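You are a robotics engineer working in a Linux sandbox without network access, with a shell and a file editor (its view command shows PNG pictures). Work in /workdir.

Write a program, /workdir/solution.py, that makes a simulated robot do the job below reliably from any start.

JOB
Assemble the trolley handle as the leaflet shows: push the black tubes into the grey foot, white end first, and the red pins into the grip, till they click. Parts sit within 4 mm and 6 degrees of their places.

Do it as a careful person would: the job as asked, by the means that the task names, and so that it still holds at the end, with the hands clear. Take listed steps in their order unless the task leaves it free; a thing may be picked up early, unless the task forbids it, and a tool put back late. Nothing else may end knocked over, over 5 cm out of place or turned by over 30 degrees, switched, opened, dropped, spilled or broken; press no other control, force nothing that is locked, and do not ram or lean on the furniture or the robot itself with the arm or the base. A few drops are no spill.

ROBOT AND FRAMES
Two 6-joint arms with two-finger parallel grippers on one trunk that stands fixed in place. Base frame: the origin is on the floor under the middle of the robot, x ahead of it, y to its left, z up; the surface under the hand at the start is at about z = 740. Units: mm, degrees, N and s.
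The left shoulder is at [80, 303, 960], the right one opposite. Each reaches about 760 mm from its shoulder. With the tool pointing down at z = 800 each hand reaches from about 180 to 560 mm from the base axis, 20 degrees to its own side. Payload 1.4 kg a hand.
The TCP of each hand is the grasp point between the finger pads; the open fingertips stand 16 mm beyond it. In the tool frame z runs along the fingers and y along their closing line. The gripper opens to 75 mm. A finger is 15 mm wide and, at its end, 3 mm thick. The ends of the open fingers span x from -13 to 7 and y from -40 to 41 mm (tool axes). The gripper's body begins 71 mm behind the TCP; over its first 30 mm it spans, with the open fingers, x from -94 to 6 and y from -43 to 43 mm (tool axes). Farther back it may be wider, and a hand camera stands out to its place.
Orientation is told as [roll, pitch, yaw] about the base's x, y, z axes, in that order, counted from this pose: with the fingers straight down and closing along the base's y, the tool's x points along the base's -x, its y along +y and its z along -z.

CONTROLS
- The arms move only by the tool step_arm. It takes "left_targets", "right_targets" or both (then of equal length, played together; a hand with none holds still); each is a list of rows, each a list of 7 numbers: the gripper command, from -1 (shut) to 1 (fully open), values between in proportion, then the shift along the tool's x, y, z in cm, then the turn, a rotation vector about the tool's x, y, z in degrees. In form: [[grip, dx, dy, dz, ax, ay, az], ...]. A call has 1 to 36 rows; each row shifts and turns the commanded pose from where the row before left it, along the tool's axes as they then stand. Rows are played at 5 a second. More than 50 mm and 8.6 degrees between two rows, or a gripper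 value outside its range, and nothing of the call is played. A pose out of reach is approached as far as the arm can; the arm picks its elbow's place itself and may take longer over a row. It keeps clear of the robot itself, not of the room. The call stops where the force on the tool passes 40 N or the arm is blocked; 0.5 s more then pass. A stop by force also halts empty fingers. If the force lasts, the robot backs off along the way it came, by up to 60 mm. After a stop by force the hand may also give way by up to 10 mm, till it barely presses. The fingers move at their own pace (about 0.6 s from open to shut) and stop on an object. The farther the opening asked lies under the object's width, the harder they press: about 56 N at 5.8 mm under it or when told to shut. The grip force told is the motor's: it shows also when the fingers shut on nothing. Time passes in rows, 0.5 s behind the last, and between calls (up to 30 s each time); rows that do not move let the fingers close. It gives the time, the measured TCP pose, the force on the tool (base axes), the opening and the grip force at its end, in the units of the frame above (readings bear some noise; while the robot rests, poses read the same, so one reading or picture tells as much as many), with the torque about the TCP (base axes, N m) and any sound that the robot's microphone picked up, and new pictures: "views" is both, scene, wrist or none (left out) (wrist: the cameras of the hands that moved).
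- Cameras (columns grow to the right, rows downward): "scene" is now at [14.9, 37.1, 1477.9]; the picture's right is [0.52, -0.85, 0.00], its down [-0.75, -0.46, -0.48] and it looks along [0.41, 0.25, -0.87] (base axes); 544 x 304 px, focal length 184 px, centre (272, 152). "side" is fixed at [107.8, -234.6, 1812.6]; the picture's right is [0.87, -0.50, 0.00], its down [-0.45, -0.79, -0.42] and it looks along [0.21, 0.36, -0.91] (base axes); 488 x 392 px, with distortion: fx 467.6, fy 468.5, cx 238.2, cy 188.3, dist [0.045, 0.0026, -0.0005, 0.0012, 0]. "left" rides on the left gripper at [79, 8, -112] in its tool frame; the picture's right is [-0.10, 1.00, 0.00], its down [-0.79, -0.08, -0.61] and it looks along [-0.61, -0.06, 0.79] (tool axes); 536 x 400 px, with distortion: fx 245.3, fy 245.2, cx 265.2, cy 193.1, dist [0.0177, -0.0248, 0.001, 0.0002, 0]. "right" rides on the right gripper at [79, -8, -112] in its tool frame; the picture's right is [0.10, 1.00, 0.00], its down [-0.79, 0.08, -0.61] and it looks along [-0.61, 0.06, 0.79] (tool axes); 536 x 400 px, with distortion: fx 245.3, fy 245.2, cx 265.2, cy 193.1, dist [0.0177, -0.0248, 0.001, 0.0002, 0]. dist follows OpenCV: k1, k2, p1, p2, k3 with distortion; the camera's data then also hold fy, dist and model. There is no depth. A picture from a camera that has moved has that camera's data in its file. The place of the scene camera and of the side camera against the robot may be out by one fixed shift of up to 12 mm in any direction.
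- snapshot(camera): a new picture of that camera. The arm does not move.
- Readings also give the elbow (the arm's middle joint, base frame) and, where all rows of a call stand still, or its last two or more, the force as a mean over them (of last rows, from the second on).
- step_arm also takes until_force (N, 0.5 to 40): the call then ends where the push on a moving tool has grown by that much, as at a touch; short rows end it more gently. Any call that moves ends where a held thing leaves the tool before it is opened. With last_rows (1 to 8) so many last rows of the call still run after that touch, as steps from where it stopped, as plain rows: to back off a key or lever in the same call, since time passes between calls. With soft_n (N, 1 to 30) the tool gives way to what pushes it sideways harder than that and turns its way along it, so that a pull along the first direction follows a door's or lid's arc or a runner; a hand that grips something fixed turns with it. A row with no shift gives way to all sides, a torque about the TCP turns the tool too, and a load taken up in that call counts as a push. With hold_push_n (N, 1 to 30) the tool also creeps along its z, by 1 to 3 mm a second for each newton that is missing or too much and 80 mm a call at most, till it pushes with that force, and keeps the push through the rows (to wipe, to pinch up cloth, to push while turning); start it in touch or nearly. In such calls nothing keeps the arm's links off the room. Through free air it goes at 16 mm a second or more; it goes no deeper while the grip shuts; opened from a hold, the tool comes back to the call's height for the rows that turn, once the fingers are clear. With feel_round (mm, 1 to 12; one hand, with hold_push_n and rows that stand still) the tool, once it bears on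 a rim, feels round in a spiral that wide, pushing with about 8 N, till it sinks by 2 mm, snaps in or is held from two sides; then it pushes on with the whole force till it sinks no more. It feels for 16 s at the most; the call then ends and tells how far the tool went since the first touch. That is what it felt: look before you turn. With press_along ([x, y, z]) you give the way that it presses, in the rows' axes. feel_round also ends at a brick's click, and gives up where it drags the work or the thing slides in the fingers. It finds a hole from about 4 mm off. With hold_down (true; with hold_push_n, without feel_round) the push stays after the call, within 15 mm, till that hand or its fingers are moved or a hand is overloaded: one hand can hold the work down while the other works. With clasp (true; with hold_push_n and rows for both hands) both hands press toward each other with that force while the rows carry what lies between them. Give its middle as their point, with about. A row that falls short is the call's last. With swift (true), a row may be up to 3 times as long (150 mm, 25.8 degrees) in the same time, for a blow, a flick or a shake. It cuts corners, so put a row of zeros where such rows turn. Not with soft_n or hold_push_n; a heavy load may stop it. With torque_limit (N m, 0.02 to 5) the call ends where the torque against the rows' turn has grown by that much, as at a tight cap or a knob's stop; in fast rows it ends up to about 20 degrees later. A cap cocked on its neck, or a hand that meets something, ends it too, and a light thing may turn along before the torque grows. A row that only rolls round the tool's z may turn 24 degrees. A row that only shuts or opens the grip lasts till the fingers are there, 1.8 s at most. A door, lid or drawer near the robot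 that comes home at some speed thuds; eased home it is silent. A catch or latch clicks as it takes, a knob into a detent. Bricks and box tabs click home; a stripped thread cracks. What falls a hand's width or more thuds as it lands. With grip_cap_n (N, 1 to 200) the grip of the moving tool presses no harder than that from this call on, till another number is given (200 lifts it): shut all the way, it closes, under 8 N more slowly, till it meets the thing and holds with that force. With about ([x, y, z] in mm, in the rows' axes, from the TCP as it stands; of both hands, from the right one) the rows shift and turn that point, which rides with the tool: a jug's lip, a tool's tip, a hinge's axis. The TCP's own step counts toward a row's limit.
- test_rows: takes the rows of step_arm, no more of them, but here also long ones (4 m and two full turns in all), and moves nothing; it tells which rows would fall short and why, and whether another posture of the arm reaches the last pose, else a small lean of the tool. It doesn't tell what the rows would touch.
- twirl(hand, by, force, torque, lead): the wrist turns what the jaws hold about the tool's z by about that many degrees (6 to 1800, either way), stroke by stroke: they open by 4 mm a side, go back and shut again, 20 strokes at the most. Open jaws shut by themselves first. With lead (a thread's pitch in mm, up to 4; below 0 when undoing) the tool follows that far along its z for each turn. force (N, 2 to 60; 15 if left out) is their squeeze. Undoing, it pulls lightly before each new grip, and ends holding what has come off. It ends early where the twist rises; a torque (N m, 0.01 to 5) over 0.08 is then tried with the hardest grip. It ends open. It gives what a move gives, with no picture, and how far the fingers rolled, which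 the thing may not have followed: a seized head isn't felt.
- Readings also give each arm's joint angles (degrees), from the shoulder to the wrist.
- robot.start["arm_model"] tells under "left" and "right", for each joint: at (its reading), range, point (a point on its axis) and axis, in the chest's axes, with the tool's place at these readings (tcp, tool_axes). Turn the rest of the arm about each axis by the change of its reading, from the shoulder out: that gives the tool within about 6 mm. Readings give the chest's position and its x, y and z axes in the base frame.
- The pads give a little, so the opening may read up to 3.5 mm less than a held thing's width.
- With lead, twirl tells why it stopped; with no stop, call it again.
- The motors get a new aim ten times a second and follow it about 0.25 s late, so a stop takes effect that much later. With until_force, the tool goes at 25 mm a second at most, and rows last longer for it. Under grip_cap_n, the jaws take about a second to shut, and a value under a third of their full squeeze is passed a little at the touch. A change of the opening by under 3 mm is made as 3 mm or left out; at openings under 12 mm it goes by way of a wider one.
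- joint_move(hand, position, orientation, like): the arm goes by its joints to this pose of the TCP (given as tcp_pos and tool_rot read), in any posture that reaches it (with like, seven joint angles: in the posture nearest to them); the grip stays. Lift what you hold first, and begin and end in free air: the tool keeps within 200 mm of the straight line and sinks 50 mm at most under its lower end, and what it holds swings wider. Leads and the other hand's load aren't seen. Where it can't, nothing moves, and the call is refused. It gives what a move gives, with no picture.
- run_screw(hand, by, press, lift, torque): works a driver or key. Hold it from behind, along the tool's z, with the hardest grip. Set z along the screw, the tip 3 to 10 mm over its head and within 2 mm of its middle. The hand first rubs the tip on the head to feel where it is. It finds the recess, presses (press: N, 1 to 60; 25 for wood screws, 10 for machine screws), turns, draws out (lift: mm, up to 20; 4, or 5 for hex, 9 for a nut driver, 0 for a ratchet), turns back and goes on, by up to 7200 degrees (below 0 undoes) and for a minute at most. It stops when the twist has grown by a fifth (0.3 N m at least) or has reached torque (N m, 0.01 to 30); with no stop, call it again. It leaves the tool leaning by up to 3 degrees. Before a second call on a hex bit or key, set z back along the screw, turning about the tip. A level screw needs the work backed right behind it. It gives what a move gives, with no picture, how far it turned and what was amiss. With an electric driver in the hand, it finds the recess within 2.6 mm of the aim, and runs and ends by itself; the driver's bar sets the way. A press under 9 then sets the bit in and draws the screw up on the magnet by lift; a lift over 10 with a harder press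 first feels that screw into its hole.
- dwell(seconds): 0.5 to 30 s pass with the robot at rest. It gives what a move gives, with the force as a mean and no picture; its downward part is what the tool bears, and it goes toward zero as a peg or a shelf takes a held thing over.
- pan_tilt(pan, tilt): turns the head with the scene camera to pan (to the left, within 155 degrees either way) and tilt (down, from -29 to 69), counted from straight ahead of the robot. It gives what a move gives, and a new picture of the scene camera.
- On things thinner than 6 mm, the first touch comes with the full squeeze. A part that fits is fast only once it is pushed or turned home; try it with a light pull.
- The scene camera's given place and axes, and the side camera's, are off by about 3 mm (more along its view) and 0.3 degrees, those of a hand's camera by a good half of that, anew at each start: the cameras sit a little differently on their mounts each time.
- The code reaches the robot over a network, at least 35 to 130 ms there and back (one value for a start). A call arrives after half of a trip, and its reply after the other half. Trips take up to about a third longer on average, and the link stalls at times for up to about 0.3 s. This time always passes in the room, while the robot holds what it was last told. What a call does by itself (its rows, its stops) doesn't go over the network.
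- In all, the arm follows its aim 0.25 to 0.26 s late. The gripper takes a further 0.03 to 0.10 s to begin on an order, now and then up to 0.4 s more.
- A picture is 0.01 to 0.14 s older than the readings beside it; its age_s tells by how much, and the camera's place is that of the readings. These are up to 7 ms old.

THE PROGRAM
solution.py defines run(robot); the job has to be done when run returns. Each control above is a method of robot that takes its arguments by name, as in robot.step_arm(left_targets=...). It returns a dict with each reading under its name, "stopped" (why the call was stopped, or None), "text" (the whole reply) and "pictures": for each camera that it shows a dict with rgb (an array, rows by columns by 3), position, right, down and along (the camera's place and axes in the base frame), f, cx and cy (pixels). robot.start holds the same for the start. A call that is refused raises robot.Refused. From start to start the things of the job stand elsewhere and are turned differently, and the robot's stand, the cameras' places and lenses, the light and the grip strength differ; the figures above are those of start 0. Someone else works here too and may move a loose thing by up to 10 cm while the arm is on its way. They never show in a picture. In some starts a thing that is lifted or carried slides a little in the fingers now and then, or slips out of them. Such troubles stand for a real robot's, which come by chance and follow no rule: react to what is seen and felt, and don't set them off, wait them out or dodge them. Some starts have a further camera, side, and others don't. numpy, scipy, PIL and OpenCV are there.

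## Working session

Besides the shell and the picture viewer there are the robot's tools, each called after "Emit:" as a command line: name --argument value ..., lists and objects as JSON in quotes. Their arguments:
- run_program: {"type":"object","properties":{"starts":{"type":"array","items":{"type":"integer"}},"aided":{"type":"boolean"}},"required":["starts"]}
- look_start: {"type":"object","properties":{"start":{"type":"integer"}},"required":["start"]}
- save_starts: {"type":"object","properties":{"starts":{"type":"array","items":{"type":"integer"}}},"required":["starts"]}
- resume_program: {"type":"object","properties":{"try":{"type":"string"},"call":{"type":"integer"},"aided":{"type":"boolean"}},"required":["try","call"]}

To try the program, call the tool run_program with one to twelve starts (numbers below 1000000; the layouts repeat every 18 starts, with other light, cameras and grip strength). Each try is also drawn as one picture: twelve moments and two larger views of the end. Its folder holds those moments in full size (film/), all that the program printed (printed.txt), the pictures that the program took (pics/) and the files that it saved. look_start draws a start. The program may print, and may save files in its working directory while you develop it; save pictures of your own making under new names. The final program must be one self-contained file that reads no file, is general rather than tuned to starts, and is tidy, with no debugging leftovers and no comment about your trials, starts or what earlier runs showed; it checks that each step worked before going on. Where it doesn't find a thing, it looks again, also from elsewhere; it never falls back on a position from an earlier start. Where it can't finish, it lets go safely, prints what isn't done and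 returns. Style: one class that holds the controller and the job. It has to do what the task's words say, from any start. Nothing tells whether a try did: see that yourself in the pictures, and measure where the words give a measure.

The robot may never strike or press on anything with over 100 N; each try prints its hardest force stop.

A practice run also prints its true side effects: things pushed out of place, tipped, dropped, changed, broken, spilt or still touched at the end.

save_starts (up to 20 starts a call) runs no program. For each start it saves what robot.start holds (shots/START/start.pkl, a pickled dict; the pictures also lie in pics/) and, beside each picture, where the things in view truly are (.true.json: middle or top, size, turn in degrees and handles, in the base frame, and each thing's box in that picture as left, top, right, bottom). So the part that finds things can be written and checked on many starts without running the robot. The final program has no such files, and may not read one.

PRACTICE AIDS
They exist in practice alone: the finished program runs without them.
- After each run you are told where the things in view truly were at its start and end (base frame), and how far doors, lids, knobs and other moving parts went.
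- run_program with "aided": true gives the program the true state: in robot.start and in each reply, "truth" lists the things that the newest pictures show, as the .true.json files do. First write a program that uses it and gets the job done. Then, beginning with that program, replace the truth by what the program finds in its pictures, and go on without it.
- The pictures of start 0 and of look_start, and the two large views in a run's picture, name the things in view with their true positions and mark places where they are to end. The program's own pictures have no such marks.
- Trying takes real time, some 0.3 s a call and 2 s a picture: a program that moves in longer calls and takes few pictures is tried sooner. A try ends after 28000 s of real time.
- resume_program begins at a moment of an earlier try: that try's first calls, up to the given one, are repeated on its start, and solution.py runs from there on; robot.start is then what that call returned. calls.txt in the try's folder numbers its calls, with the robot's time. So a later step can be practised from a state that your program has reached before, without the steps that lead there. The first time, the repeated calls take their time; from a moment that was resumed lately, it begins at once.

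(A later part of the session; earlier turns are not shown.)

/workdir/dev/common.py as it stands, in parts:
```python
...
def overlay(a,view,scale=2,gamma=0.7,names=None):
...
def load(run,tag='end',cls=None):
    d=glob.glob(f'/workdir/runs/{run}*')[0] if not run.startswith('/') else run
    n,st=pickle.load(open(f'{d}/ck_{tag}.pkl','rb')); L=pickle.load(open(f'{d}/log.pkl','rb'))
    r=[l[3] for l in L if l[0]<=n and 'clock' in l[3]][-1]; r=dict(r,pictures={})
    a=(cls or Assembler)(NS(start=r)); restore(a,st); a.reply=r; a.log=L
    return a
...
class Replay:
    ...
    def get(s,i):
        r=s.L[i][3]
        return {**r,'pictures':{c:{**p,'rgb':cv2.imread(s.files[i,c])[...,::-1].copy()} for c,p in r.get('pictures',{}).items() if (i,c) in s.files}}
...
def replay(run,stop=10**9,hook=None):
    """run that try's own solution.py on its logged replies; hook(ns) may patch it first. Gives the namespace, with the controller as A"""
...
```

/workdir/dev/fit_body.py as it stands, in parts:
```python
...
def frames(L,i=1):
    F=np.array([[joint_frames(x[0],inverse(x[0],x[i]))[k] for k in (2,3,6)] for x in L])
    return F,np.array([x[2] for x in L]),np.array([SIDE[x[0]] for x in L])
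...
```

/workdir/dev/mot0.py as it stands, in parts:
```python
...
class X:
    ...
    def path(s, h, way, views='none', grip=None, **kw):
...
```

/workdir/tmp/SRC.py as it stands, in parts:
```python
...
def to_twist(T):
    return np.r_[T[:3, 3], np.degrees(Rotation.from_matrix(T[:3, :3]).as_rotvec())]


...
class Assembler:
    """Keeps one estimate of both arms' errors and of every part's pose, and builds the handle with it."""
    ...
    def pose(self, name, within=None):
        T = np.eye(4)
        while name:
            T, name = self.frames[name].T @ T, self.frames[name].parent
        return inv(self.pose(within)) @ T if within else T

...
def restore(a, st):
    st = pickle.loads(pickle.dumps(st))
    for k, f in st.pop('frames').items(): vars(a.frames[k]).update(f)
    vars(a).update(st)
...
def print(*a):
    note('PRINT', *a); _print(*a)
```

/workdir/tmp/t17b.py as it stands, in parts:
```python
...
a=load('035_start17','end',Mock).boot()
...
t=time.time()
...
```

```bash
cd /workdir && cat src/h_job.py src/i_run.py; cat final.sh mk.sh; cat tmp/main.py
```

```text
    # ---- where to build

    def lane(self, kind, x, site):
        """The ground that a part covers on its way to its seat, with room for the fingers."""
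        (y, depth), (_, half, back, front) = SEATS[kind], np.abs(np.array(self.shapes[kind].boxes)).max(0)
        return apply(site, block((x - half - 22, x + half + 22), (y - depth - back - 45, y + front), (-13, 13)))

    def joining_holds(self, name, deep=False):
        """How the right hand holds a part to put it on: tubes from behind, with the camera looking along them."""
        kind = kind_of(name)
        if kind in ('bezel', 'grip'):
            return self.holds(name, [place for place in PLACES[kind] if abs(place[0]) < 20], (0, 15, -15), (0,))
        if kind == 'pin':
            return self.holds(name, PLACES[kind][:1], (48,), (0,)) + self.holds(name, PLACES[kind][:1], (-35,), (180,))
        ys = (-90, -70, -45) if kind == 'outer' else (-118,) if deep else (15, -15, 45, -45)
        holds = self.holds(name, [(0, y, 90, PLACES[kind][0][3]) for y in ys], (20, 30, 10, 38) if deep and kind == 'inner' else (38, 30, 20, 10), (0,))
        for number, hold in enumerate(holds):
            hold.cost = 2 * (number // 4) + number % 4
        return holds

    def stations(self):
        """Where the hands have to go during the assembly: for each step the hand, and the poses that would do in the foot's frame."""
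        steps = [('left', [pointing(x, 3, 7)]) for x in (-30, 30)]
        for kind, x in STEPS:
            name, (y, depth) = next(name for name in PARTS if kind_of(name) == kind), SEATS[kind]
            if kind == 'pin':
                G = self.joining_holds(name)[-1].G
                steps.append(('right', [shift(0, SEATS['grip'][0], 0) @ pin_seat(x, 35, spin) @ G for spin in range(0, 360, 15)]))
                continue
            for gap, deep in ((0, True), (depth + 25, False)):
                steps.append(('right', [shift(x, y - gap, 30) @ hold.G for hold in self.joining_holds(name, deep)[:3]]))
            if kind == 'outer':
                steps.append(('right', [shift(x, y, 15) @ G for G in self.pressing_holds(name)]))
        return [(hand, np.array(poses)) for hand, poses in steps]

    def choose_site(self):
        """The place for the foot from which both hands reach all that is to come, with little to clear away."""
        sites = np.array([flat(x, y, TABLE + 13, yaw) for x in range(300, 561, 15) for y in range(-45, 391, 15) for yaw in range(-45, 46, 5)])
        stations = [(hand, poses, self.spare(hand, sites[:, None] @ poses)) for hand, poses in self.stations()]
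        spare = np.min([spares.max(1) for _, _, spares in stations], 0)
        points = np.array([(x, y, 0, 1) for x in range(-95, 96, 19) for y in range(-515, 46, 14)]).T
        cells = cell_of(np.swapaxes(sites @ points, 1, 2))
        room = self.open_ground(PARTS)[cells].min(1)
        cost = np.maximum(25 - spare, 0) / 4 + np.maximum(35 - room, 0) / 8 + np.maximum(370 - sites[:, 0, 3], 0) / 25
        cost += np.maximum(320 - (sites @ (-SOCKET, -245, 0, 1))[:, 0], 0) / 8 + np.maximum(10 - room, 0) + np.maximum(8 - spare, 0) + 100 * ((spare < 4) | (room < 2))
        for name in PARTS[1:]:
            cost += grown(footprint(self.frames[name].shape, self.pose(name), np.zeros_like(self.table)), 6)[cells].max(1)
        world = self.surroundings(None, PARTS)
        for margin, k in product((12, 2), np.argsort(cost)[:(cost < 100).sum()]):
            if all(any(self.room(hand, T, 40, world) > margin for T in sites[k] @ poses[spares[k] > 4]) for hand, poses, spares in stations):
                return sites[k]
        raise Trouble('no room to build the handle')

    def lying_in(self, area):
        body = faces_of([area])
        return [name for name in PARTS[1:] if self.loose(name) and distance_to(body, apply(self.pose(name), self.frames[name].shape.skin)).min() < 0]

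    def put_aside(self, name, area):
        """Move a part out of an area and out of the whole working zone. Tells whether there was a way."""
        T = self.pose(name)
        near = flat(T[0, 3], T[1, 3], 0, yaw_of(self.site) if kind_of(name) != 'pin' else -45)
        spots = self.spots(name, near, [area, apply(self.site, block((-110, 110), (-530, 60), (-13, 13)))])
        soon = self.joining_holds(name) if kind_of(name) in ('inner', 'grip', 'pin') else ()
        return bool(soon) and self.relocate(name, spots, soon) or self.relocate(name, spots)

    def set_free(self, name):
        """Improve the lie of a part that no hand can take: drag it, or take its nearest neighbour away. Tells whether there was a way."""
        points = apply(self.pose(name), self.frames[name].shape.skin)
        area = block(*zip(points.min(0) - 120, points.max(0) + 120))
        others = sorted(set(self.lying_in(area)) - {name}, key=lambda other: distance_to(self.frames[other].shape.bulk, apply(inv(self.pose(other)), points)).min())
        return self.drag(name) or any(self.put_aside(other, area) for other in others)

    def make_room(self, area, but=None):
        for name in self.lying_in(area):
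            if name != but and not self.put_aside(name, area):
                self.set_free(name)
                raise Trouble('cannot move the %s out of the way' % name)

    def place_foot(self):
        self.site = self.choose_site()
        self.make_room(apply(self.site, block((-110, 110), (-45, 60), (-13, 13))))
        if not self.relocate('foot', self.site[None]):
            self.set_free('foot')
            raise Trouble('cannot bring the foot to its place')

    def strayed(self):
        points = [(0, 0, 0), (0, -150, 0)]
        return np.linalg.norm(apply(self.pose('foot'), points) - apply(self.site, points), axis=1).max() > 30

    def bring_back(self):
        """Return the work to its site after someone has moved it: the bare foot is carried, a longer piece is slid."""
        if self.loose('foot'):
            return self.place_foot()
        points = np.vstack([apply(self.pose(name, 'foot'), self.frames[name].shape.skin) for name in self.members('foot')])
        points = np.vstack([points, apply(inv(self.site) @ self.pose('foot'), points)])
        self.make_room(apply(self.site, block(*zip(points.min(0) - 10, points.max(0) + 10))))
        self.park('right')
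        self.grasp('left', 'foot', self.holds('foot', PLACES['foot'][:3], (0, 12, -12), (0,)))
        self.move('left', self.tool_for('left', 'foot', shift(0, 0, 1) @ self.site), 4)
        self.release('left')
        self.look('left', self.members('foot'))

    def fetch(self, name, holds, staging):
        """Get a part into the right hand, by way of a place on the table where it cannot be taken as it lies."""
        keep_out = [apply(self.site, block((-85, 85), (-330, 20), (-13, 13)))] * (kind_of(name) == 'pin')
        for tries in range(5):
            if self.best_hold('right', holds, self.pose(name), self.surroundings(None, [name])):
                self.park('left')
                self.grasp('right', name, holds)
                self.lift('right', name)
                return
            keep_out += [apply(self.pose(name), block((-15, 15), (-15, 15), [0]))] * (tries > 1)
            spots = self.spots(name, staging, keep_out)
            if not (self.relocate(name, spots, holds) or self.relocate(name, spots) or self.set_free(name)):
                break
        self.frames[name].missed = self.reply['clock']
        raise Trouble('cannot get the %s into the right hand' % name)

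    # ---- pushing parts together

    def seat(self, name, x, gap=0.0):
        """Where a part is to end on the line at x, or a gap short of that."""
        if kind_of(name) == 'pin':
            return self.pose('grip') @ pin_seat(x, gap, self.frames[name].spin)
        return self.pose('foot') @ shift(x, SEATS[kind_of(name)][0] - gap, 0)

    def nose(self, name):
        """The point, in a part's frame, that enters first."""
        return np.array([0, np.array(self.frames[name].shape.boxes)[:, 3].max(), 0])

    def offset(self, name, x):
        """Where a part's nose is against its seat: across, how far it has still to go, and up."""
        return (apply(inv(self.seat(name, x)) @ self.pose(name), self.nose(name)) - self.nose(name)) * (1, -1, 1)

    def brace(self, force):
        """The wrench with which the left hand holds the foot down."""
        anchor = self.frames['left'].anchor
        return wrench(anchor, anchor[:3, 3] + 3 * self.pose('foot')[:3, 1], (0, 0, -force))

    def steady(self, x):
        """Take hold of the foot with the left hand, near the line of the push, and press it level to the table."""
        if self.holder('foot') != 'left':
            holds = self.holds('foot', [(x * share, 2.85, 0, 34.3) for share in (0.46, 0.3, 0)], (0, 12, -12), (0,))
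            self.grasp('left', 'foot', [NS(**{**vars(hold), 'cost': abs(hold.G[0, 3] - x) / 5 + hold.cost}) for hold in holds])
            if self.strayed():
                raise Trouble('the foot has left its site')
            T = self.pose('foot')
            anchor = self.frames['left'].anchor = self.tool_for('left', 'foot', flat(T[0, 3], T[1, 3], TABLE + 13, yaw_of(T)))
            self.follow({'left': [anchor] * 7}, {'left': np.outer([0.2, 0.4, 0.6, 0.8, 1, 1, 1], self.brace(HOLD_DOWN))})
            self.loosen('foot', [0.3, 0.3, 1, 0.6, 0.6, 0.2])
            self.rest_on_table('foot')

    def watch(self, name):
        """Look at the work with the cameras of the hands that are on it."""
        if not self.gripped('right'):
            raise Trouble('the %s slipped out' % name)
        hands = HANDS[::-1]
        self.step({hand: [[self.grip[hand]] + [0.0] * 6] for hand in hands}, views='wrist')
        self.loosen('foot', [0.2, 0.2, 0.2, 0.1, 0.1, 0.1])
        self.rest_on_table('foot')
        for slack in (0.1 if kind_of(name) == 'pin' else 0.4, 3, 7):
            self.slacken(name, slack, slack)
            for hand in hands:
                self.study(hand, self.members('foot') + [name])
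            if self.frames[name].missed < self.reply['clock'] or self.frames[name].seen == self.reply['clock']:
                break

    def aim(self, name, x, gap, aside):
        """Bring the part in the right hand in line with its seat, but for a small offset across and up."""
        for _ in range(4):
            self.watch(name)
            goal = self.seat(name, x, gap) @ shift(aside[0], 0, aside[1])
            corners = self.nose(name) + block((-SOCKET, SOCKET) if x == 0 else [0], [0], [0])
            error = np.linalg.norm((apply(inv(goal) @ self.pose(name), corners) - corners) * (1, 0.3, 1), axis=1).max()
            if error < 0.9:
                break
            T = self.tool_for('right', name, goal)
            self.move('right', T, 4)
            self.settle('right', T, apply(self.pose(name, 'right'), self.nose(name)), 0.8)
        if min(error, np.linalg.norm(self.offset(name, x)[::2] - aside)) > 4.5:
            raise Trouble('the %s does not come into line' % name)

    def press(self, T, line, stroke, force, skew=(0, 0)):
        """Lead the right hand on from T along the y of a line, while its push rises and eases off again and the left hand bears against it."""
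        point, way, push = line[:3, 3], line[:3, 1], line[:3, :3] @ (skew[0], 1, skew[1])
        rise = np.linspace(0, 1, int(np.clip(max(abs(stroke), force) / 3, 4, 22)) + 1)[1:]
        forces = force * np.r_[rise, 1, 1, 1, np.linspace(1, 0, 2 + int(force / 4))[1:]]
        ways = {'right': [shift(*way * stroke * min((k + 1) / len(rise), 1)) @ T for k in range(len(forces))]}
        pushes = {'right': [wrench(T, point, force * push) for T, force in zip(ways['right'], forces)]}
        if self.holder('foot') == 'left':
            anchor = self.frames['left'].anchor
            ways['left'] = [anchor] * len(forces)
            pushes['left'] = [wrench(anchor, point, -0.6 * force * way) + self.brace(HOLD_DOWN + 0.4 * force) for force in forces]
        self.follow(ways, pushes)

    def shove(self, name, x, gap, force, aside=(0, 0)):
        """Lead the held part along its line to a gap from its seat. Gives how far it went."""
        start = self.offset(name, x)[1]
        line = self.seat(name, x, start) @ shift(aside[0], 0, aside[1])
        self.press(self.tool_for('right', name, line), line, start - gap, force)
        self.slacken(name, *((0.1, 0.5) if kind_of(name) == 'pin' else (0.3, 1.2)))
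        return start - self.offset(name, x)[1]

    def engage(self, name, x):
        """Find the mouth with the part's nose and enter it.

        A tube is aimed high, since the soft wrist dips it at a touch; the bezel and the grip glide in on the table.
        """
        depth, high = SEATS[kind_of(name)][1], dict(outer=1.5, inner=0.8, pin=0).get(kind_of(name), 3)
        firm, least = (4, 5.5) if kind_of(name) == 'pin' else (0.8, 8.5)
        for across, up in ((0, 0), (0, 0), (0, 1.5), (1.5, 0), (-1.5, 0), (0, -1.5), (1.5, 1.5), (-1.5, 1.5), (1.5, -1.5), (-1.5, -1.5)):
            self.aim(name, x, depth + 4, (across, high + up * (x != 0)))
            for way_in, force in ((3, 0), (8, 0.3), (14, firm)):
                height = up - 2 if x == 0 else (up + high) * (force == 0)
                self.shove(name, x, depth - way_in, force, (across, height))
                if self.offset(name, x)[1] > depth - way_in + 5.5:
                    break
            self.watch(name)
            offset = self.offset(name, x)
            if offset[1] < depth - least and np.abs(offset[::2]).max() < 3:
                self.frames[name].line, self.frames['right'].burden, self.snapped = x, None, False
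                return
            self.shove(name, x, depth + 6, 0)
        raise Trouble('the %s does not find its way in' % name)

    def slide(self, name, x, goal):
        """Push an entered part on to about a gap from its seat, no harder than it takes."""
        force = 1.5
        while self.offset(name, x)[1] > goal + 5:
            if force > 17:
                raise Trouble('the %s sticks' % name)
            step = min(self.offset(name, x)[1] - goal, 45)
            if self.shove(name, x, self.offset(name, x)[1] - step, force) < step / 2:
                force += 3
                self.watch(name)

    def push_home(self, name, x):
        """Press a part that has no latch till it goes no farther."""
        for force in (4, 7, 9, 11):
            if self.shove(name, x, min(self.offset(name, x)[1] - 2, 0), force) < 1 and force > 4:
                break

    def pressing_holds(self, name):
        """Where the shut fingertips go to press: into a black tube's open end, or onto a pin's head."""
        if kind_of(name) == 'pin':
            return [shift(0, -15.5, 0) @ turn('y', spin) @ turn('x', -90) @ turn('y', -tilt) @ shift(-5 * (tilt > 0), 0, -16)
                    for tilt in (0, 12, 22, 32) for spin in range(0, 360, 30)]
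        return [pointing(0, -110, 0, 90 + swing, tilt) @ turn('z', roll) @ shift(0, 0, -16)
                for tilt in (55, 50, 45) for swing, roll in ((0, 90), (-12, 85), (-24, 80))]

    def snap_home(self, name, x):
        """Press a black tube or a pin from behind till it snaps in: harder each time, and against any drift of the fingertips."""
        thing, world = self.frames[name], self.surroundings('right', [name])
        ways = [(min(self.spare('right', self.pose(name) @ G), 20) - number / 10, G) for number, G in enumerate(self.pressing_holds(name))
                if self.room('right', self.seat(name, x) @ G, 0, world) > 4]
        self.set_jaws('right', 0)
        for spare, G in sorted(ways, key=lambda way: -way[0])[:9]:
            behind = shift(0, 0, 12) @ self.pose(name) @ shift(0, -25, 0) @ G
            route = spare > 2 and self.way_to('right', behind)
            if route:
                break
        else:
            self.make_room(apply(self.seat(name, x), block((-50, 130), (-260, -115), (-13, 13))))
            raise Trouble('no way to press the %s' % name)
        self.travel('right', behind, route)
        skew = np.array([0, -0.07 * (kind_of(name) == 'outer')])
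        for force in np.add((18, 23, 27, 31) if kind_of(name) == 'outer' else (13, 18, 24, 30), thing.stiff):
            for gap in (14, 11, 0):
                if self.look('right', self.members(name)).clock == thing.missed:
                    raise Trouble('the %s is not where it was' % name)
                T = self.pose(name) @ shift(0, -gap, 0) @ G
                self.move('right', T, 5)
                if gap:
                    self.settle('right', T, (0, 0, 16))
            line = shift(*apply(T, (0, 0, 16)) - self.seat(name, x)[:3, 3]) @ self.seat(name, x)
            try:
                self.press(T, line, max(self.offset(name, x)[1], 2), force, skew)
            finally:
                if self.snapped:
                    self.put(name, 'foot', inv(self.pose('foot')) @ self.seat(name, x), [0.2, 0.3, 0.2, 0.1, 0.1, 0.1])
                    thing.home = True
            skew -= np.clip(apply(inv(line) @ self.pose('right'), (0, 0, 16))[::2] / 80, -0.08, 0.08)
            self.move('right', self.pose(name) @ shift(0, -16, 0) @ G, 5)
            if self.snapped:
                return self.move('right', shift(0, 0, 30) @ self.pose('right'))
            self.loosen(name, [0, 2, 0, 0, 0, 0])
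        thing.stiff = min(thing.stiff + 2.5, 5)
        raise Trouble('the %s does not snap in' % name)

    def review(self, name):
        """Look from above how far an entered part is from its seat. One that is not on its line counts as loose again."""
        thing = self.frames[name]
        for yaw, doubt in ((45, 3), (0, 8), (80, 15)):
            self.loosen(name, [0, doubt, 0, 0, 0, 0])
            rear = apply(self.pose(name), (0, np.array(thing.shape.boxes)[:, 2].min() + 15, 0))
            view = self.peek('right', rear, yaw, 190, self.members(name))
            if view and thing.seen == view.clock:
                return self.offset(name, thing.line)[1]
        self.attach(name, None)
        thing.line, thing.home, thing.missed = None, False, self.reply['clock']
        raise Trouble('the %s is not on its line' % name)

    def reaching(self, name, x, start, end, deep=False):
        """The holds with which the right hand can lead a part from one gap to another, at a cost where they barely can."""
        way = np.array([shift(0, 0, up) @ self.seat(name, x, gap) for gap, up in ((start, HOVER * (not deep)), (end, 0), (end, HOVER))])
        holds = self.joining_holds(name, deep)
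        for hold in holds:
            hold.spare = self.spare('right', way @ hold.G)
            hold.cost += max(20 - hold.spare.min(), 0) / 2
        return [hold for hold in holds if hold.spare[:2].min() > 3]

    def enter(self, name, x):
        """Bring a tube, the bezel or the grip, and start it on its way."""
        kind, (y, depth) = kind_of(name), SEATS[kind_of(name)]
        self.make_room(self.lane(kind, x, self.pose('foot')), name)
        self.fetch(name, self.reaching(name, x, depth + 20, depth - 30), self.seat(name, x, depth + 30))
        self.travel('right', self.tool_for('right', name, shift(0, 0, 25) @ self.seat(name, x, depth + (55 if kind == 'outer' else 20))))
        self.check_hold('right', name)
        self.steady(x)
        self.move('right', self.tool_for('right', name, shift(0, 0, 4) @ self.seat(name, x, depth + 15)))
        self.engage(name, x)
        self.slide(name, x, self.frames['right'].hold.G[1, 3] + y - SEATS['bezel'][0] + 60 if kind == 'inner' else 2)

    def best_spin(self, name, x, G):
        """How a pin held at G is best turned about its axis on its way into a hole: a rating, negative if no turn will do, and the turn."""
        world, ways = self.surroundings(None, [name]), [(-1, 0)]
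        for spin in range(0, 360, 10):
            tools = self.pose('grip') @ np.array([pin_seat(x, gap, spin) for gap in (8, 30, 55)]) @ G
            spare = self.spare('right', tools).min()
            if spare > 3:
                room = min(self.room('right', T, 13, world) for T in tools)
                ways.append((min(spare, 30) / 5 + min(room, 8) - 100 * (room < 2), spin))
        return max(ways)

    def enter_pin(self, name, x):
        """Stand a pin in its hole in the grip, deep enough to pass the silver tube's wall. The left camera watches its tip."""
        thing, T, holds = self.frames[name], self.pose(name), self.joining_holds(name)
        for hold in holds:
            hold.cost = 14 - self.best_spin(name, x, hold.G)[0]
        self.fetch(name, [hold for hold in holds if hold.cost < 14], flat(T[0, 3], T[1, 3], 0, -70))
        rating, thing.spin = self.best_spin(name, x, self.pose('right', name))
        if rating < 0:
            raise Trouble('no way to stand the %s in its hole' % name)
        self.travel('right', self.tool_for('right', name, self.seat(name, x, 55)))
        self.check_hold('right', name)
        self.move('right', self.tool_for('right', name, self.seat(name, x, 32)), 6)
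        self.set_jaws('left', 0)
        self.loosen(name, [0.3, 0.3, 0.3, 2, 0, 2], shift(0, -10, 0))
        for distance in (190, 230, 280):
            if self.peek('left', self.seat(name, x, 5)[:3, 3], -40, distance, self.members('foot') + [name], 40, 35):
                break
        self.engage(name, x)
        self.slide(name, x, 6)

    def join(self, name, x):
        """Put a part in its place and see that it is home."""
        thing, kind = self.frames[name], kind_of(name)
        latches, slack = kind in ('outer', 'pin'), dict(inner=4, bezel=3.3).get(kind, 2.5)
        if thing.line is None:
            (self.enter_pin if kind == 'pin' else self.enter)(name, x)
            if x != 0:
                self.release('right')
        elif self.review(name) < slack and (thing.home or not latches):
            return
        if kind == 'pin':
            self.park('left')
            return self.snap_home(name, x)
        self.steady(x)
        if latches:
            self.snap_home(name, x)
        else:
            if self.holder(name) != 'right':
                self.grasp('right', name, self.reaching(name, x, 0, 0, True))
                self.slide(name, x, 8)
            self.push_home(name, x)
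            self.release('right')
        self.release('left')
        if not latches and self.review(name) > slack:
            raise Trouble('the %s is not home' % name)

    # ---- the job

    def attempt(self, step, *args):
        """Do a step; after trouble, free the hands, find what has moved, and try again. Tells whether it came off."""
        self.failed_grasps = []
        for _ in range(TRIES):
            try:
                if self.troubled:
                    self.recover()
                step(*args)
                return True
            except (Trouble, ValueError, cv2.error) as why:
                print('Trouble: %s' % why)
                self.troubled = True
        return False

    def recover(self):
        for hand in reversed(HANDS):
            self.let_go(hand)
            if self.frames[hand].adrift:
                self.set_command(hand)
        self.search(self.doubtful(PARTS))
        self.troubled = False

    def fit_next(self, kind, x):
        """Fill a place with the part that is already on its way there, or else with the nearest of its kind."""
        if self.strayed():
            self.bring_back()
        names = [name for name in PARTS if kind_of(name) == kind and self.frames[name].line in (None, x)]
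        name = min(names, key=lambda name: (self.frames[name].line is None, np.linalg.norm((self.pose(name) - self.seat(name, x))[:2, 3])))
        self.join(name, x)
        self.frames[name].home = True

    def inspect(self):
        """See that the parts fitted last have not undone the others."""
        for name in ('bezel', 'grip', 'pin 1', 'pin 2'):
            self.snapped = False
            self.join(name, self.frames[name].line)

    def clear_hands(self):
        for hand in reversed(HANDS):
            self.let_go(hand)
            self.park(hand)

    def assemble(self):
        steps = [('finding the parts', self.survey), ('placing the foot', self.place_foot)]
        steps += [('fitting the %s at %d mm' % step, self.fit_next, *step) for step in STEPS]
        steps += [('checking the handle', self.inspect)]
        while steps and self.attempt(*steps[0][1:]):
            steps.pop(0)
        undone = [step[0] for step in steps] + ['parking the hands'] * (not self.attempt(self.clear_hands))
        print('Not done: %s.' % ', '.join(undone) if undone else 'The handle is assembled.')
#!/bin/sh
cd /workdir && { cat src/*.py; printf '\n\ndef run(robot):\n    Assembler(robot).assemble()\n'; } > solution.py && python3 -c "
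ns={}; exec(compile(open('solution.py').read(),'solution.py','exec'),ns); ns['run']; print('ok')"
#!/bin/sh
cd /workdir && cat src/*.py dev/harness.py ${1:-tmp/main.py} > solution.py && python3 -c "
ns={}; exec(compile(open('solution.py').read(),'solution.py','exec'),ns); ns['run']; print('ok')"
traced(Assembler, ['survey', 'search', 'grasp', 'release', 'shift_part', 'overview', 'fetch', 'recover', 'join', 'engage', 'slide', 'push_home', 'snap_home', 'set_command', 'inspect', 'drag', 'set_free', 'put_aside', 'bring_back'])
class Dbg:
    def shove(a, name, x, gap, force, *r):
        d = _shove(a, name, x, gap, force, *r); status(a, name, x, f'shove {gap:.0f} {force}'); return d
    def press(a, T, line, stroke, force, *r):
        _press(a, T, line, stroke, force, *r)
        if r: note(f'press [{a.robot.n}]', force, 'skew', r[0] * 100, 'stroke %.1f' % stroke, 'tips', apply(inv(line) @ a.pose('right'), (0, 0, 16)), 'SNAP' * a.snapped)
    def watch(a, name):
        _watch(a, name); truth_rel(a, name, 0)
    def review(a, name):
        g = _review(a, name); note('review', name, round(g, 1)); truth_rel(a, name, 0); return g
_shove, _watch, _press, _review = Assembler.shove, Assembler.watch, Assembler.press, Assembler.review
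Assembler.shove, Assembler.watch, Assembler.press, Assembler.review = Dbg.shove, Dbg.watch, Dbg.press, Dbg.review
def must(a, *args):
    if not a.attempt(*args): raise Trouble('gave up')
_pr = print
def print(*x):
    _pr(*x)
    if sys.exc_info()[0]: note('   at', sys.exc_info()[0].__name__, ' > '.join(f'{f.name}:{f.lineno}' for f in traceback.extract_tb(sys.exc_info()[2]) if f.name != 'g'))
def body(a):
    if a.site is None:
        must(a, a.survey); checkpoint(a, 'survey')
        must(a, a.place_foot); note('site', a.site[:3, 3], yaw_of(a.site)); checkpoint(a, 'foot')
    for k, (kind, x) in enumerate(STEPS):
        if not any(a.frames[n].home and a.frames[n].line == x and kind_of(n) == kind for n in PARTS):
            must(a, a.fit_next, kind, x); checkpoint(a, f'{k}{kind}')
    must(a, a.inspect); checkpoint(a, 'inspect'); must(a, a.clear_hands); print('DONE')
def run(robot): drive(robot, body)
```

```bash
cd /workdir && cat dev/common.py && cat tmp/cap.py && ls runs | tail -15 && tail -60 runs/043_start100/printed.txt | cut -c1-220
```

```text
import pickle,glob,time,sys,os
os.environ['OMP_NUM_THREADS']='1'
SRC=''.join(open(f).read() for f in sorted(glob.glob('/workdir/src/*.py')))+open('/workdir/dev/harness.py').read()
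open('/workdir/tmp/SRC.py','w').write(SRC)
exec(compile(SRC,'/workdir/tmp/SRC.py','exec'))
def truth_parts(truth):
    out=[]
    for t in truth:
        k=KIND.get(t['name'])
        if k:
            T=flat(t['centre'][0],t['centre'][1],t['centre'][2],t['yaw']+dict(grip=90,block=90,pin=90).get(k,0))
            if k=='grip': T=T@shift(0,1.5,0)
            out.append((k,T))
    return out
def survey_log(s): return pickle.load(open(glob.glob(f'/workdir/runs/00[89]_start{s}/log.pkl')[0],'rb'))
def all_truth(L):
    d={}
    for l in L:
        for t in l.get('truth',[]): d[(t['name'],round(t['centre'][0]/8),round(t['centre'][1]/8))]=t
    return truth_parts(d.values())
def compare(a,tr,show=True):
    pairs=[]
    for n in a.known():
        T=a.pose(n); c=[TT for k,TT in tr if k==kind_of(n)]
        if c: pairs.append((n,T,min(c,key=lambda TT:np.linalg.norm(TT[:2,3]-T[:2,3]))))
    good=[p for p in pairs if a.frames[p[0]].seen>=0] or pairs
    A=np.array([p[1][:2,3] for p in good]);B=np.array([p[2][:2,3] for p in good]); ca,cb=A.mean(0),B.mean(0)
    z=((B-cb)@[1,1j]*np.conj((A-ca)@[1,1j])).sum(); G=flat(*cb,0,np.degrees(np.angle(z)))@shift(*-ca,0)
    o=f'gauge {(cb-ca).round(0)} {np.degrees(np.angle(z)):.1f} |'
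    for n,T,TT in pairs:
        e=to_twist(inv(TT)@G@T); yw=wrap(yaw_of(G@T)-yaw_of(TT),180 if kind_of(n) in('inner','block') else 360)
        o+=f" {n[:2]}{'' if a.frames[n].seen>=0 else '?'}{'!' if a.frames[n].missed>a.frames[n].seen else ''} {np.linalg.norm(e[:2]):.1f}/{yw:.0f}"
    return o+' missing '+str([n for n in THINGS if n not in a.known()])*(len(a.known())<10)
def overlay(a,view,scale=2,gamma=0.7,names=None):
    im=cv2.resize((255*(view.rgb[...,::-1]/255)**gamma).astype(np.uint8),None,fx=scale,fy=scale,interpolation=cv2.INTER_CUBIC)
    for n in names or a.known():
        sh=a.frames[n].shape; sh.outline=getattr(sh,'outline',sh.body)
        e=visible_edges(view,sh,inv(a.camera(view))@a.pose(n),a.in_the_way(view,[n]))
        if e is None: continue
        ok=a.frames[n].seen==view.clock
        for u,b in zip(e.pixel,e.border): cv2.circle(im,tuple((((u+0.5)*scale-0.5)*8).astype(int)),5,((0,255,255) if b else (0,160,0)) if ok else (0,0,255),-1,cv2.LINE_AA,3)
    return im[::-1,::-1] if view.hand else im
def load(run,tag='end',cls=None):
    d=glob.glob(f'/workdir/runs/{run}*')[0] if not run.startswith('/') else run
    n,st=pickle.load(open(f'{d}/ck_{tag}.pkl','rb')); L=pickle.load(open(f'{d}/log.pkl','rb'))
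    r=[l[3] for l in L if l[0]<=n and 'clock' in l[3]][-1]; r=dict(r,pictures={})
    a=(cls or Assembler)(NS(start=r)); restore(a,st); a.reply=r; a.log=L
    return a
class Done(BaseException): pass
class Replay:
    """plays back the logged replies of a run, with its pictures"""
    Refused=Exception
    def __init__(s,run,stop=10**9):
        from PIL import Image
        s.d=glob.glob(f'/workdir/runs/{run}')[0]; s.L=pickle.load(open(f'{s.d}/log.pkl','rb')); s.i=0; s.stop=stop; s.n=s.L[0][0]; s.files={}
        for cam in ('left','right','scene','side'):
            idx=[i for i,l in enumerate(s.L) if cam in l[3].get('pictures',{})]; fs=sorted(glob.glob(f'{s.d}/pics/*_{cam}.png'),key=lambda f:int(f.split('/')[-1].split('_')[0]))
            for i,f in zip(idx[::-1],fs[::-1]): s.files[i,cam]=f
        s.start=s.get(0)
    def get(s,i):
        r=s.L[i][3]
        return {**r,'pictures':{c:{**p,'rgb':cv2.imread(s.files[i,c])[...,::-1].copy()} for c,p in r.get('pictures',{}).items() if (i,c) in s.files}}
    def __getattr__(s,name):
        def call(**kw):
            s.i+=1
            if s.i>=len(s.L) or s.L[s.i][0]>s.stop: raise Done()
            if s.L[s.i][1]!=name: print('replay diverged at',s.L[s.i][0],name,s.L[s.i][1]); raise Done()
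            s.n=s.L[s.i][0]
            return s.get(s.i)
        return call
def replay(run,stop=10**9,hook=None):
    """run that try's own solution.py on its logged replies; hook(ns) may patch it first. Gives the namespace, with the controller as A"""
    R=Replay(run,stop); ns={}; src=open(f'{R.d}/solution.py').read(); exec(compile(src,f'{R.d}/solution.py','exec'),ns)
    init=ns['Assembler'].__init__
    def keep(a,robot): ns['A']=a; init(a,robot)
    ns['Assembler'].__init__=keep; ns['checkpoint']=lambda *a:None; ns['R']=R
    if hook: hook(ns)
    cwd=os.getcwd(); os.makedirs('/tmp/rp',exist_ok=True); os.chdir('/tmp/rp')
    try: ns['run'](R)
    except Done: pass
    os.chdir(cwd); return ns
import sys; sys.path.insert(0,'dev')
from common import *
import copy
run,stop=sys.argv[1],int(sys.argv[2])
caps=[]
def hook(ns):
    A=ns['Assembler']; m=A.measure
    def measure(a,view,name):
        if name=='bezel' and a.holder(name) in HANDS:
            st=pickle.dumps(ns['state_of'](a)); before=a.pose(name,a.holder(name)).copy()
            r=m(a,view,name)
            caps.append((ns['R'].n,st,{k:v for k,v in a.reply.items()},view.hand,r))
            print(ns['R'].n,view.hand,r,to_twist(a.frames[a.holder(name)].hold.G@before).round(1),to_twist(a.frames[a.holder(name)].hold.G@a.pose(name,a.holder(name))).round(1))
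            return r
        return m(a,view,name)
    A.measure=measure
replay(run,stop,hook)
pickle.dump(caps,open(f'tmp/caps_{run}.pkl','wb'))
042_start35
042_start46
042_start53
043_start100
043_start180
043_start181
043_start182
043_start183
043_start184
043_start186
043_start188
043_start189
043_start191
043_start192
043_start193
Trouble: the outer 2 has moved
Trouble: out of reach
Trouble: stopped in row 5 (left hand): the held thing left the tool; the commanded pose is now the measured one
Trouble: stopped in row 10 (right hand): the held thing left the tool; the commanded pose is now the measured one
Trouble: the inner 2 is not where it was
Trouble: the inner 2 is not where it was
Trouble: the inner 2 is not where it was
Trouble: the inner 2 is not where it was
Trouble: the inner 2 is not where it was
Trouble: the inner 2 is not where it was
Trouble: the inner 2 is not where it was
Trouble: the inner 2 is not where it was
Trouble: the inner 2 is not where it was
EXC Trouble('gave up') drive:2085 > body:2127 > must:2116
```

```bash
cd /workdir && cat dev/harness.py | head -120; ls runs/043_start100/pics | tail -50 | tr '\n' ' '
```

```text
# ================= practice harness (not part of the final program)
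import pickle, time, traceback, os, sys
np.set_printoptions(precision=1, suppress=True, linewidth=220)
KIND = {'handle foot': 'foot', 'guide bezel': 'bezel', 'hand grip': 'grip', 'outer tube': 'outer', 'inner tube': 'inner', 'lock pin': 'pin', 'pin block': 'block'}
class Spy:
    Refused = Exception
    def __init__(s, robot, n=0):
        s.robot, s.n, s.start, s.log = robot, n, robot.start, []
        s.Refused = getattr(robot, 'Refused', Exception)
        s.keep('start', {}, robot.start)
    def keep(s, name, kw, r):
        s.log.append((s.n, name, kw, {**r, 'pictures': {k: {a: b for a, b in p.items() if a != 'rgb'} for k, p in r.get('pictures', {}).items()}}))
    def __getattr__(s, name):
        def call(**kw):
            r = getattr(s.robot, name)(**kw); s.n += 1; s.keep(name, kw, r); return r
        return call
LOG = []
def note(*a):
    LOG.append(' '.join(str(x) for x in a))
def state_of(a):
    st = {k: v for k, v in vars(a).items() if k not in ('robot', 'views', 'shapes', 'frames', 'reply', 'finger_skin', 'arm_skin')}
    st['frames'] = {k: {x: y for x, y in vars(f).items() if x != 'shape'} for k, f in a.frames.items()}
    return st
def restore(a, st):
    st = pickle.loads(pickle.dumps(st))
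    for k, f in st.pop('frames').items(): vars(a.frames[k]).update(f)
    vars(a).update(st)
def checkpoint(a, tag):
    pickle.dump((a.robot.n, state_of(a)), open(f'ck_{tag}.pkl', 'wb')); note('CK', tag, 'call', a.robot.n, 't', a.reply['clock'])
def truth_of(a, name):
    T = a.pose(name); c = [t for t in a.reply.get('truth', []) if KIND.get(t['name']) == kind_of(name)]
    return min(c, key=lambda t: np.linalg.norm(np.array(t['centre']) - T[:3, 3])) if c else None
def tell(a, *names):
    out = ''
    for n in names:
        t = truth_of(a, n); T = a.pose(n)
        out += f" | {n} est {T[:3, 3]} y{yaw_of(T):.1f}" + (f" true {t['centre']} y{t['yaw']} t{t.get('tilt')} z{t['foot_top_z']}" if t else '')
    return out
def traced(cls, names):
    for n in names:
        def wrapit(f, n):
            def g(self, *args, **kw):
                note(f'[{self.robot.n} {self.reply["clock"]:.0f}s]', n, *[x for x in args if isinstance(x, (str, int, float))])
                return f(self, *args, **kw)
            return g
        if hasattr(cls, n): setattr(cls, n, wrapit(getattr(cls, n), n))
def drive(robot, body, ck=None):
    n, st = pickle.load(open(ck, 'rb')) if ck else (0, None)
    spy = Spy(robot, n); t0 = time.process_time()
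    if ck:
        first = dict(robot.start, pictures={})
        a = Assembler(NS(start=first)); a.robot = spy; restore(a, st); a.take(first)
    else:
        a = Assembler(spy)
    try:
        body(a)
    except Exception:
        tb = traceback.extract_tb(sys.exc_info()[2]); print('EXC', repr(sys.exc_info()[1]), ' > '.join(f'{f.name}:{f.lineno}' for f in tb if f.name != 'g'))
    note('cpu', round(time.process_time() - t0))
    checkpoint(a, 'end')
    pickle.dump(spy.log, open('log.pkl', 'wb')); open('notes.txt', 'w').write('\n'.join(LOG) + '\n')
def status(a, name, x, tag=''):
    r = a.reply; rel = to_twist(inv(a.seat(name, x)) @ a.pose(name)); extra = [l for l in r['text'].split('\n') if 'click' in l or 'sound' in l or 'heard' in l]
    note(tag, f'[{a.robot.n}]', 'off', a.offset(name, x), 'rot', rel[3:], 'FR', r['right_ft_force'], 'FL', r['left_ft_force'], 'w', r['left_gripper_width'], r['right_gripper_width'], *extra)
def truth_rel(a, name, x):
    f, t = truth_of(a, 'foot'), truth_of(a, name)
    if f and t:
        d = apply(inv(flat(*f['centre'], f['yaw'])), t['centre']); s = a.spread(name, 'foot')
        note('     true', d, 'yaw', t['yaw'], f['yaw'], 'z', t['foot_top_z'], f['foot_top_z'], 'est', a.pose(name, 'foot')[:3, 3], 'sd', np.sqrt(np.diag(s)).round(2).tolist())
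_print = print
def print(*a):
    note('PRINT', *a); _print(*a)
694_right.json 694_right.png 700_right.json 700_right.png 704_right.json 704_right.png 711_right.json 711_right.png 715_right.json 715_right.png 719_right.json 719_right.png 722_scene.json 722_scene.png 725_right.json 725_right.png 731_right.json 731_right.png 735_right.json 735_right.png 741_right.json 741_right.png 745_right.json 745_right.png 752_right.json 752_right.png 756_right.json 756_right.png 760_right.json 760_right.png 763_scene.json 763_scene.png 766_right.json 766_right.png 772_right.json 772_right.png 776_right.json 776_right.png 780_right.json 780_right.png 783_scene.json 783_scene.png 786_right.json 786_right.png 792_right.json 792_right.png 796_right.json 796_right.png 802_right.json 802_right.png 
```

```bash
cd /workdir && cat > tmp/cap2.py <<'E'
import sys; sys.path.insert(0,'dev')
from common import *
run,stop=sys.argv[1],int(sys.argv[2])
caps=[]
def hook(ns):
    A=ns['Assembler']; m=A.study
    def study(a,hand,first=()):
        if ns['R'].n>620:
            st=pickle.dumps(ns['state_of'](a))
            caps.append((ns['R'].n,st,dict(a.reply),hand,list(first)))
        v=m(a,hand,first)
        if ns['R'].n>620: print(ns['R'].n,hand,first,a.frames['inner 2'].seen==v.clock,a.frames['inner 2'].missed==v.clock, None if a.frames['inner 2'].T is None else to_twist(a.pose('inner 2')).round(1))
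        return v
    A.study=study
replay(run,stop,hook)
pickle.dump(caps,open(f'tmp/caps2_{run}.pkl','wb'))
E
time python3 tmp/cap2.py 043_start100 720 2>&1 | tail -40
```

```text
Trouble: the outer 2 has moved
Trouble: out of reach
Trouble: stopped in row 5 (left hand): the held thing left the tool; the commanded pose is now the measured one
623 right ['inner 2'] True False [240.6  85.4 797.6   0.3   0.2   3.5]
Trouble: stopped in row 10 (right hand): the held thing left the tool; the commanded pose is now the measured one
630 right () True True [319.9 -13.6 746.5  -0.   -0.    1.2]
636 right () True False [320.4 -13.7 746.5  -0.   -0.    0.9]
642 right ['inner 2'] False True [320.4 -13.7 746.5  -0.   -0.    0.9]
Trouble: the inner 2 is not where it was
646 right () True False [320.5 -13.8 746.5  -0.   -0.1   0.9]
652 right ['inner 2'] False True [320.6 -13.8 746.5  -0.   -0.1   0.9]
Trouble: the inner 2 is not where it was
656 right () True False [320.6 -13.8 746.5  -0.   -0.1   0.9]
662 right ['inner 2'] True True [310.   40.7 746.5  -0.   -0.    3.9]
666 right ['inner 2'] False True [310.   40.6 746.5  -0.   -0.    3.9]
Trouble: the inner 2 is not where it was
670 right () True True [321.5 -13.6 746.5  -0.   -0.    0.7]
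676 right () True False [320.4 -14.4 746.5  -0.   -0.    0.9]
682 right ['inner 2'] False True [320.4 -14.4 746.5  -0.   -0.    0.9]
Trouble: the inner 2 is not where it was
686 right () True False [320.5 -14.3 746.5  -0.   -0.1   0.9]
692 right ['inner 2'] False True [320.5 -14.3 746.5  -0.   -0.1   0.9]
Trouble: the inner 2 is not where it was
696 right () True False [320.6 -14.2 746.5  -0.   -0.1   0.9]
702 right ['inner 2'] True True [310.4  36.2 746.5  -0.    0.    4.1]
706 right ['inner 2'] False True [310.5  36.2 746.5  -0.    0.    4.1]
Trouble: the inner 2 is not where it was
710 right () True True [321.3 -14.5 746.5  -0.   -0.    0.6]
716 right () True False [320.5 -15.  746.5  -0.   -0.    0.9]
real	1m41.303s
user	1m41.253s
sys	0m0.937s
```

```bash
cd /workdir && cat > tmp/t8.py <<'E'
import sys; sys.path.insert(0,'dev')
from common import *
caps=pickle.load(open('tmp/caps2_043_start100.pkl','rb'))
ims=[]
for n,st,reply,hand,first in caps:
    if n not in (630,636,642,662): continue
    a=Assembler(NS(start=dict(reply,pictures={}))); restore(a,pickle.loads(st)); a.reply=reply
    print(n,[ (t['name'],t['centre'],t['yaw'],t.get('tilt'),t['foot_top_z']) for t in reply.get('truth',[]) if 'inner' in t['name'] or 'bezel' in t['name']])
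    v=a.study(hand,first); ims.append(overlay(a,v,1.5))
cv2.imwrite('tmp/o.png',np.vstack([np.hstack(ims[:2]),np.hstack(ims[2:])]))
E
python3 tmp/t8.py
```

```text
630 [('guide bezel', [392.0, 111.0, 753.0], 2.0, 90, [740.0, 766.0]), ('inner tube', [528.0, -257.0, 747.0], -15.0, 90, [740.0, 753.0]), ('inner tube', [311.0, -20.0, 761.0], 3.0, 96, [740.0, 781.0])]
636 [('guide bezel', [392.0, 111.0, 753.0], 2.0, 90, [740.0, 766.0]), ('inner tube', [528.0, -257.0, 747.0], -15.0, 90, [740.0, 753.0]), ('inner tube', [311.0, -20.0, 761.0], 3.0, 96, [740.0, 781.0])]
642 [('guide bezel', [392.0, 111.0, 753.0], 2.0, 90, [740.0, 766.0]), ('inner tube', [528.0, -257.0, 747.0], -15.0, 90, [740.0, 753.0]), ('inner tube', [311.0, -20.0, 761.0], 3.0, 96, [740.0, 781.0])]
662 [('guide bezel', [392.0, 111.0, 753.0], 2.0, 90, [740.0, 766.0]), ('inner tube', [528.0, -257.0, 747.0], -15.0, 90, [740.0, 753.0]), ('inner tube', [311.0, -20.0, 761.0], 3.0, 96, [740.0, 781.0])]
```

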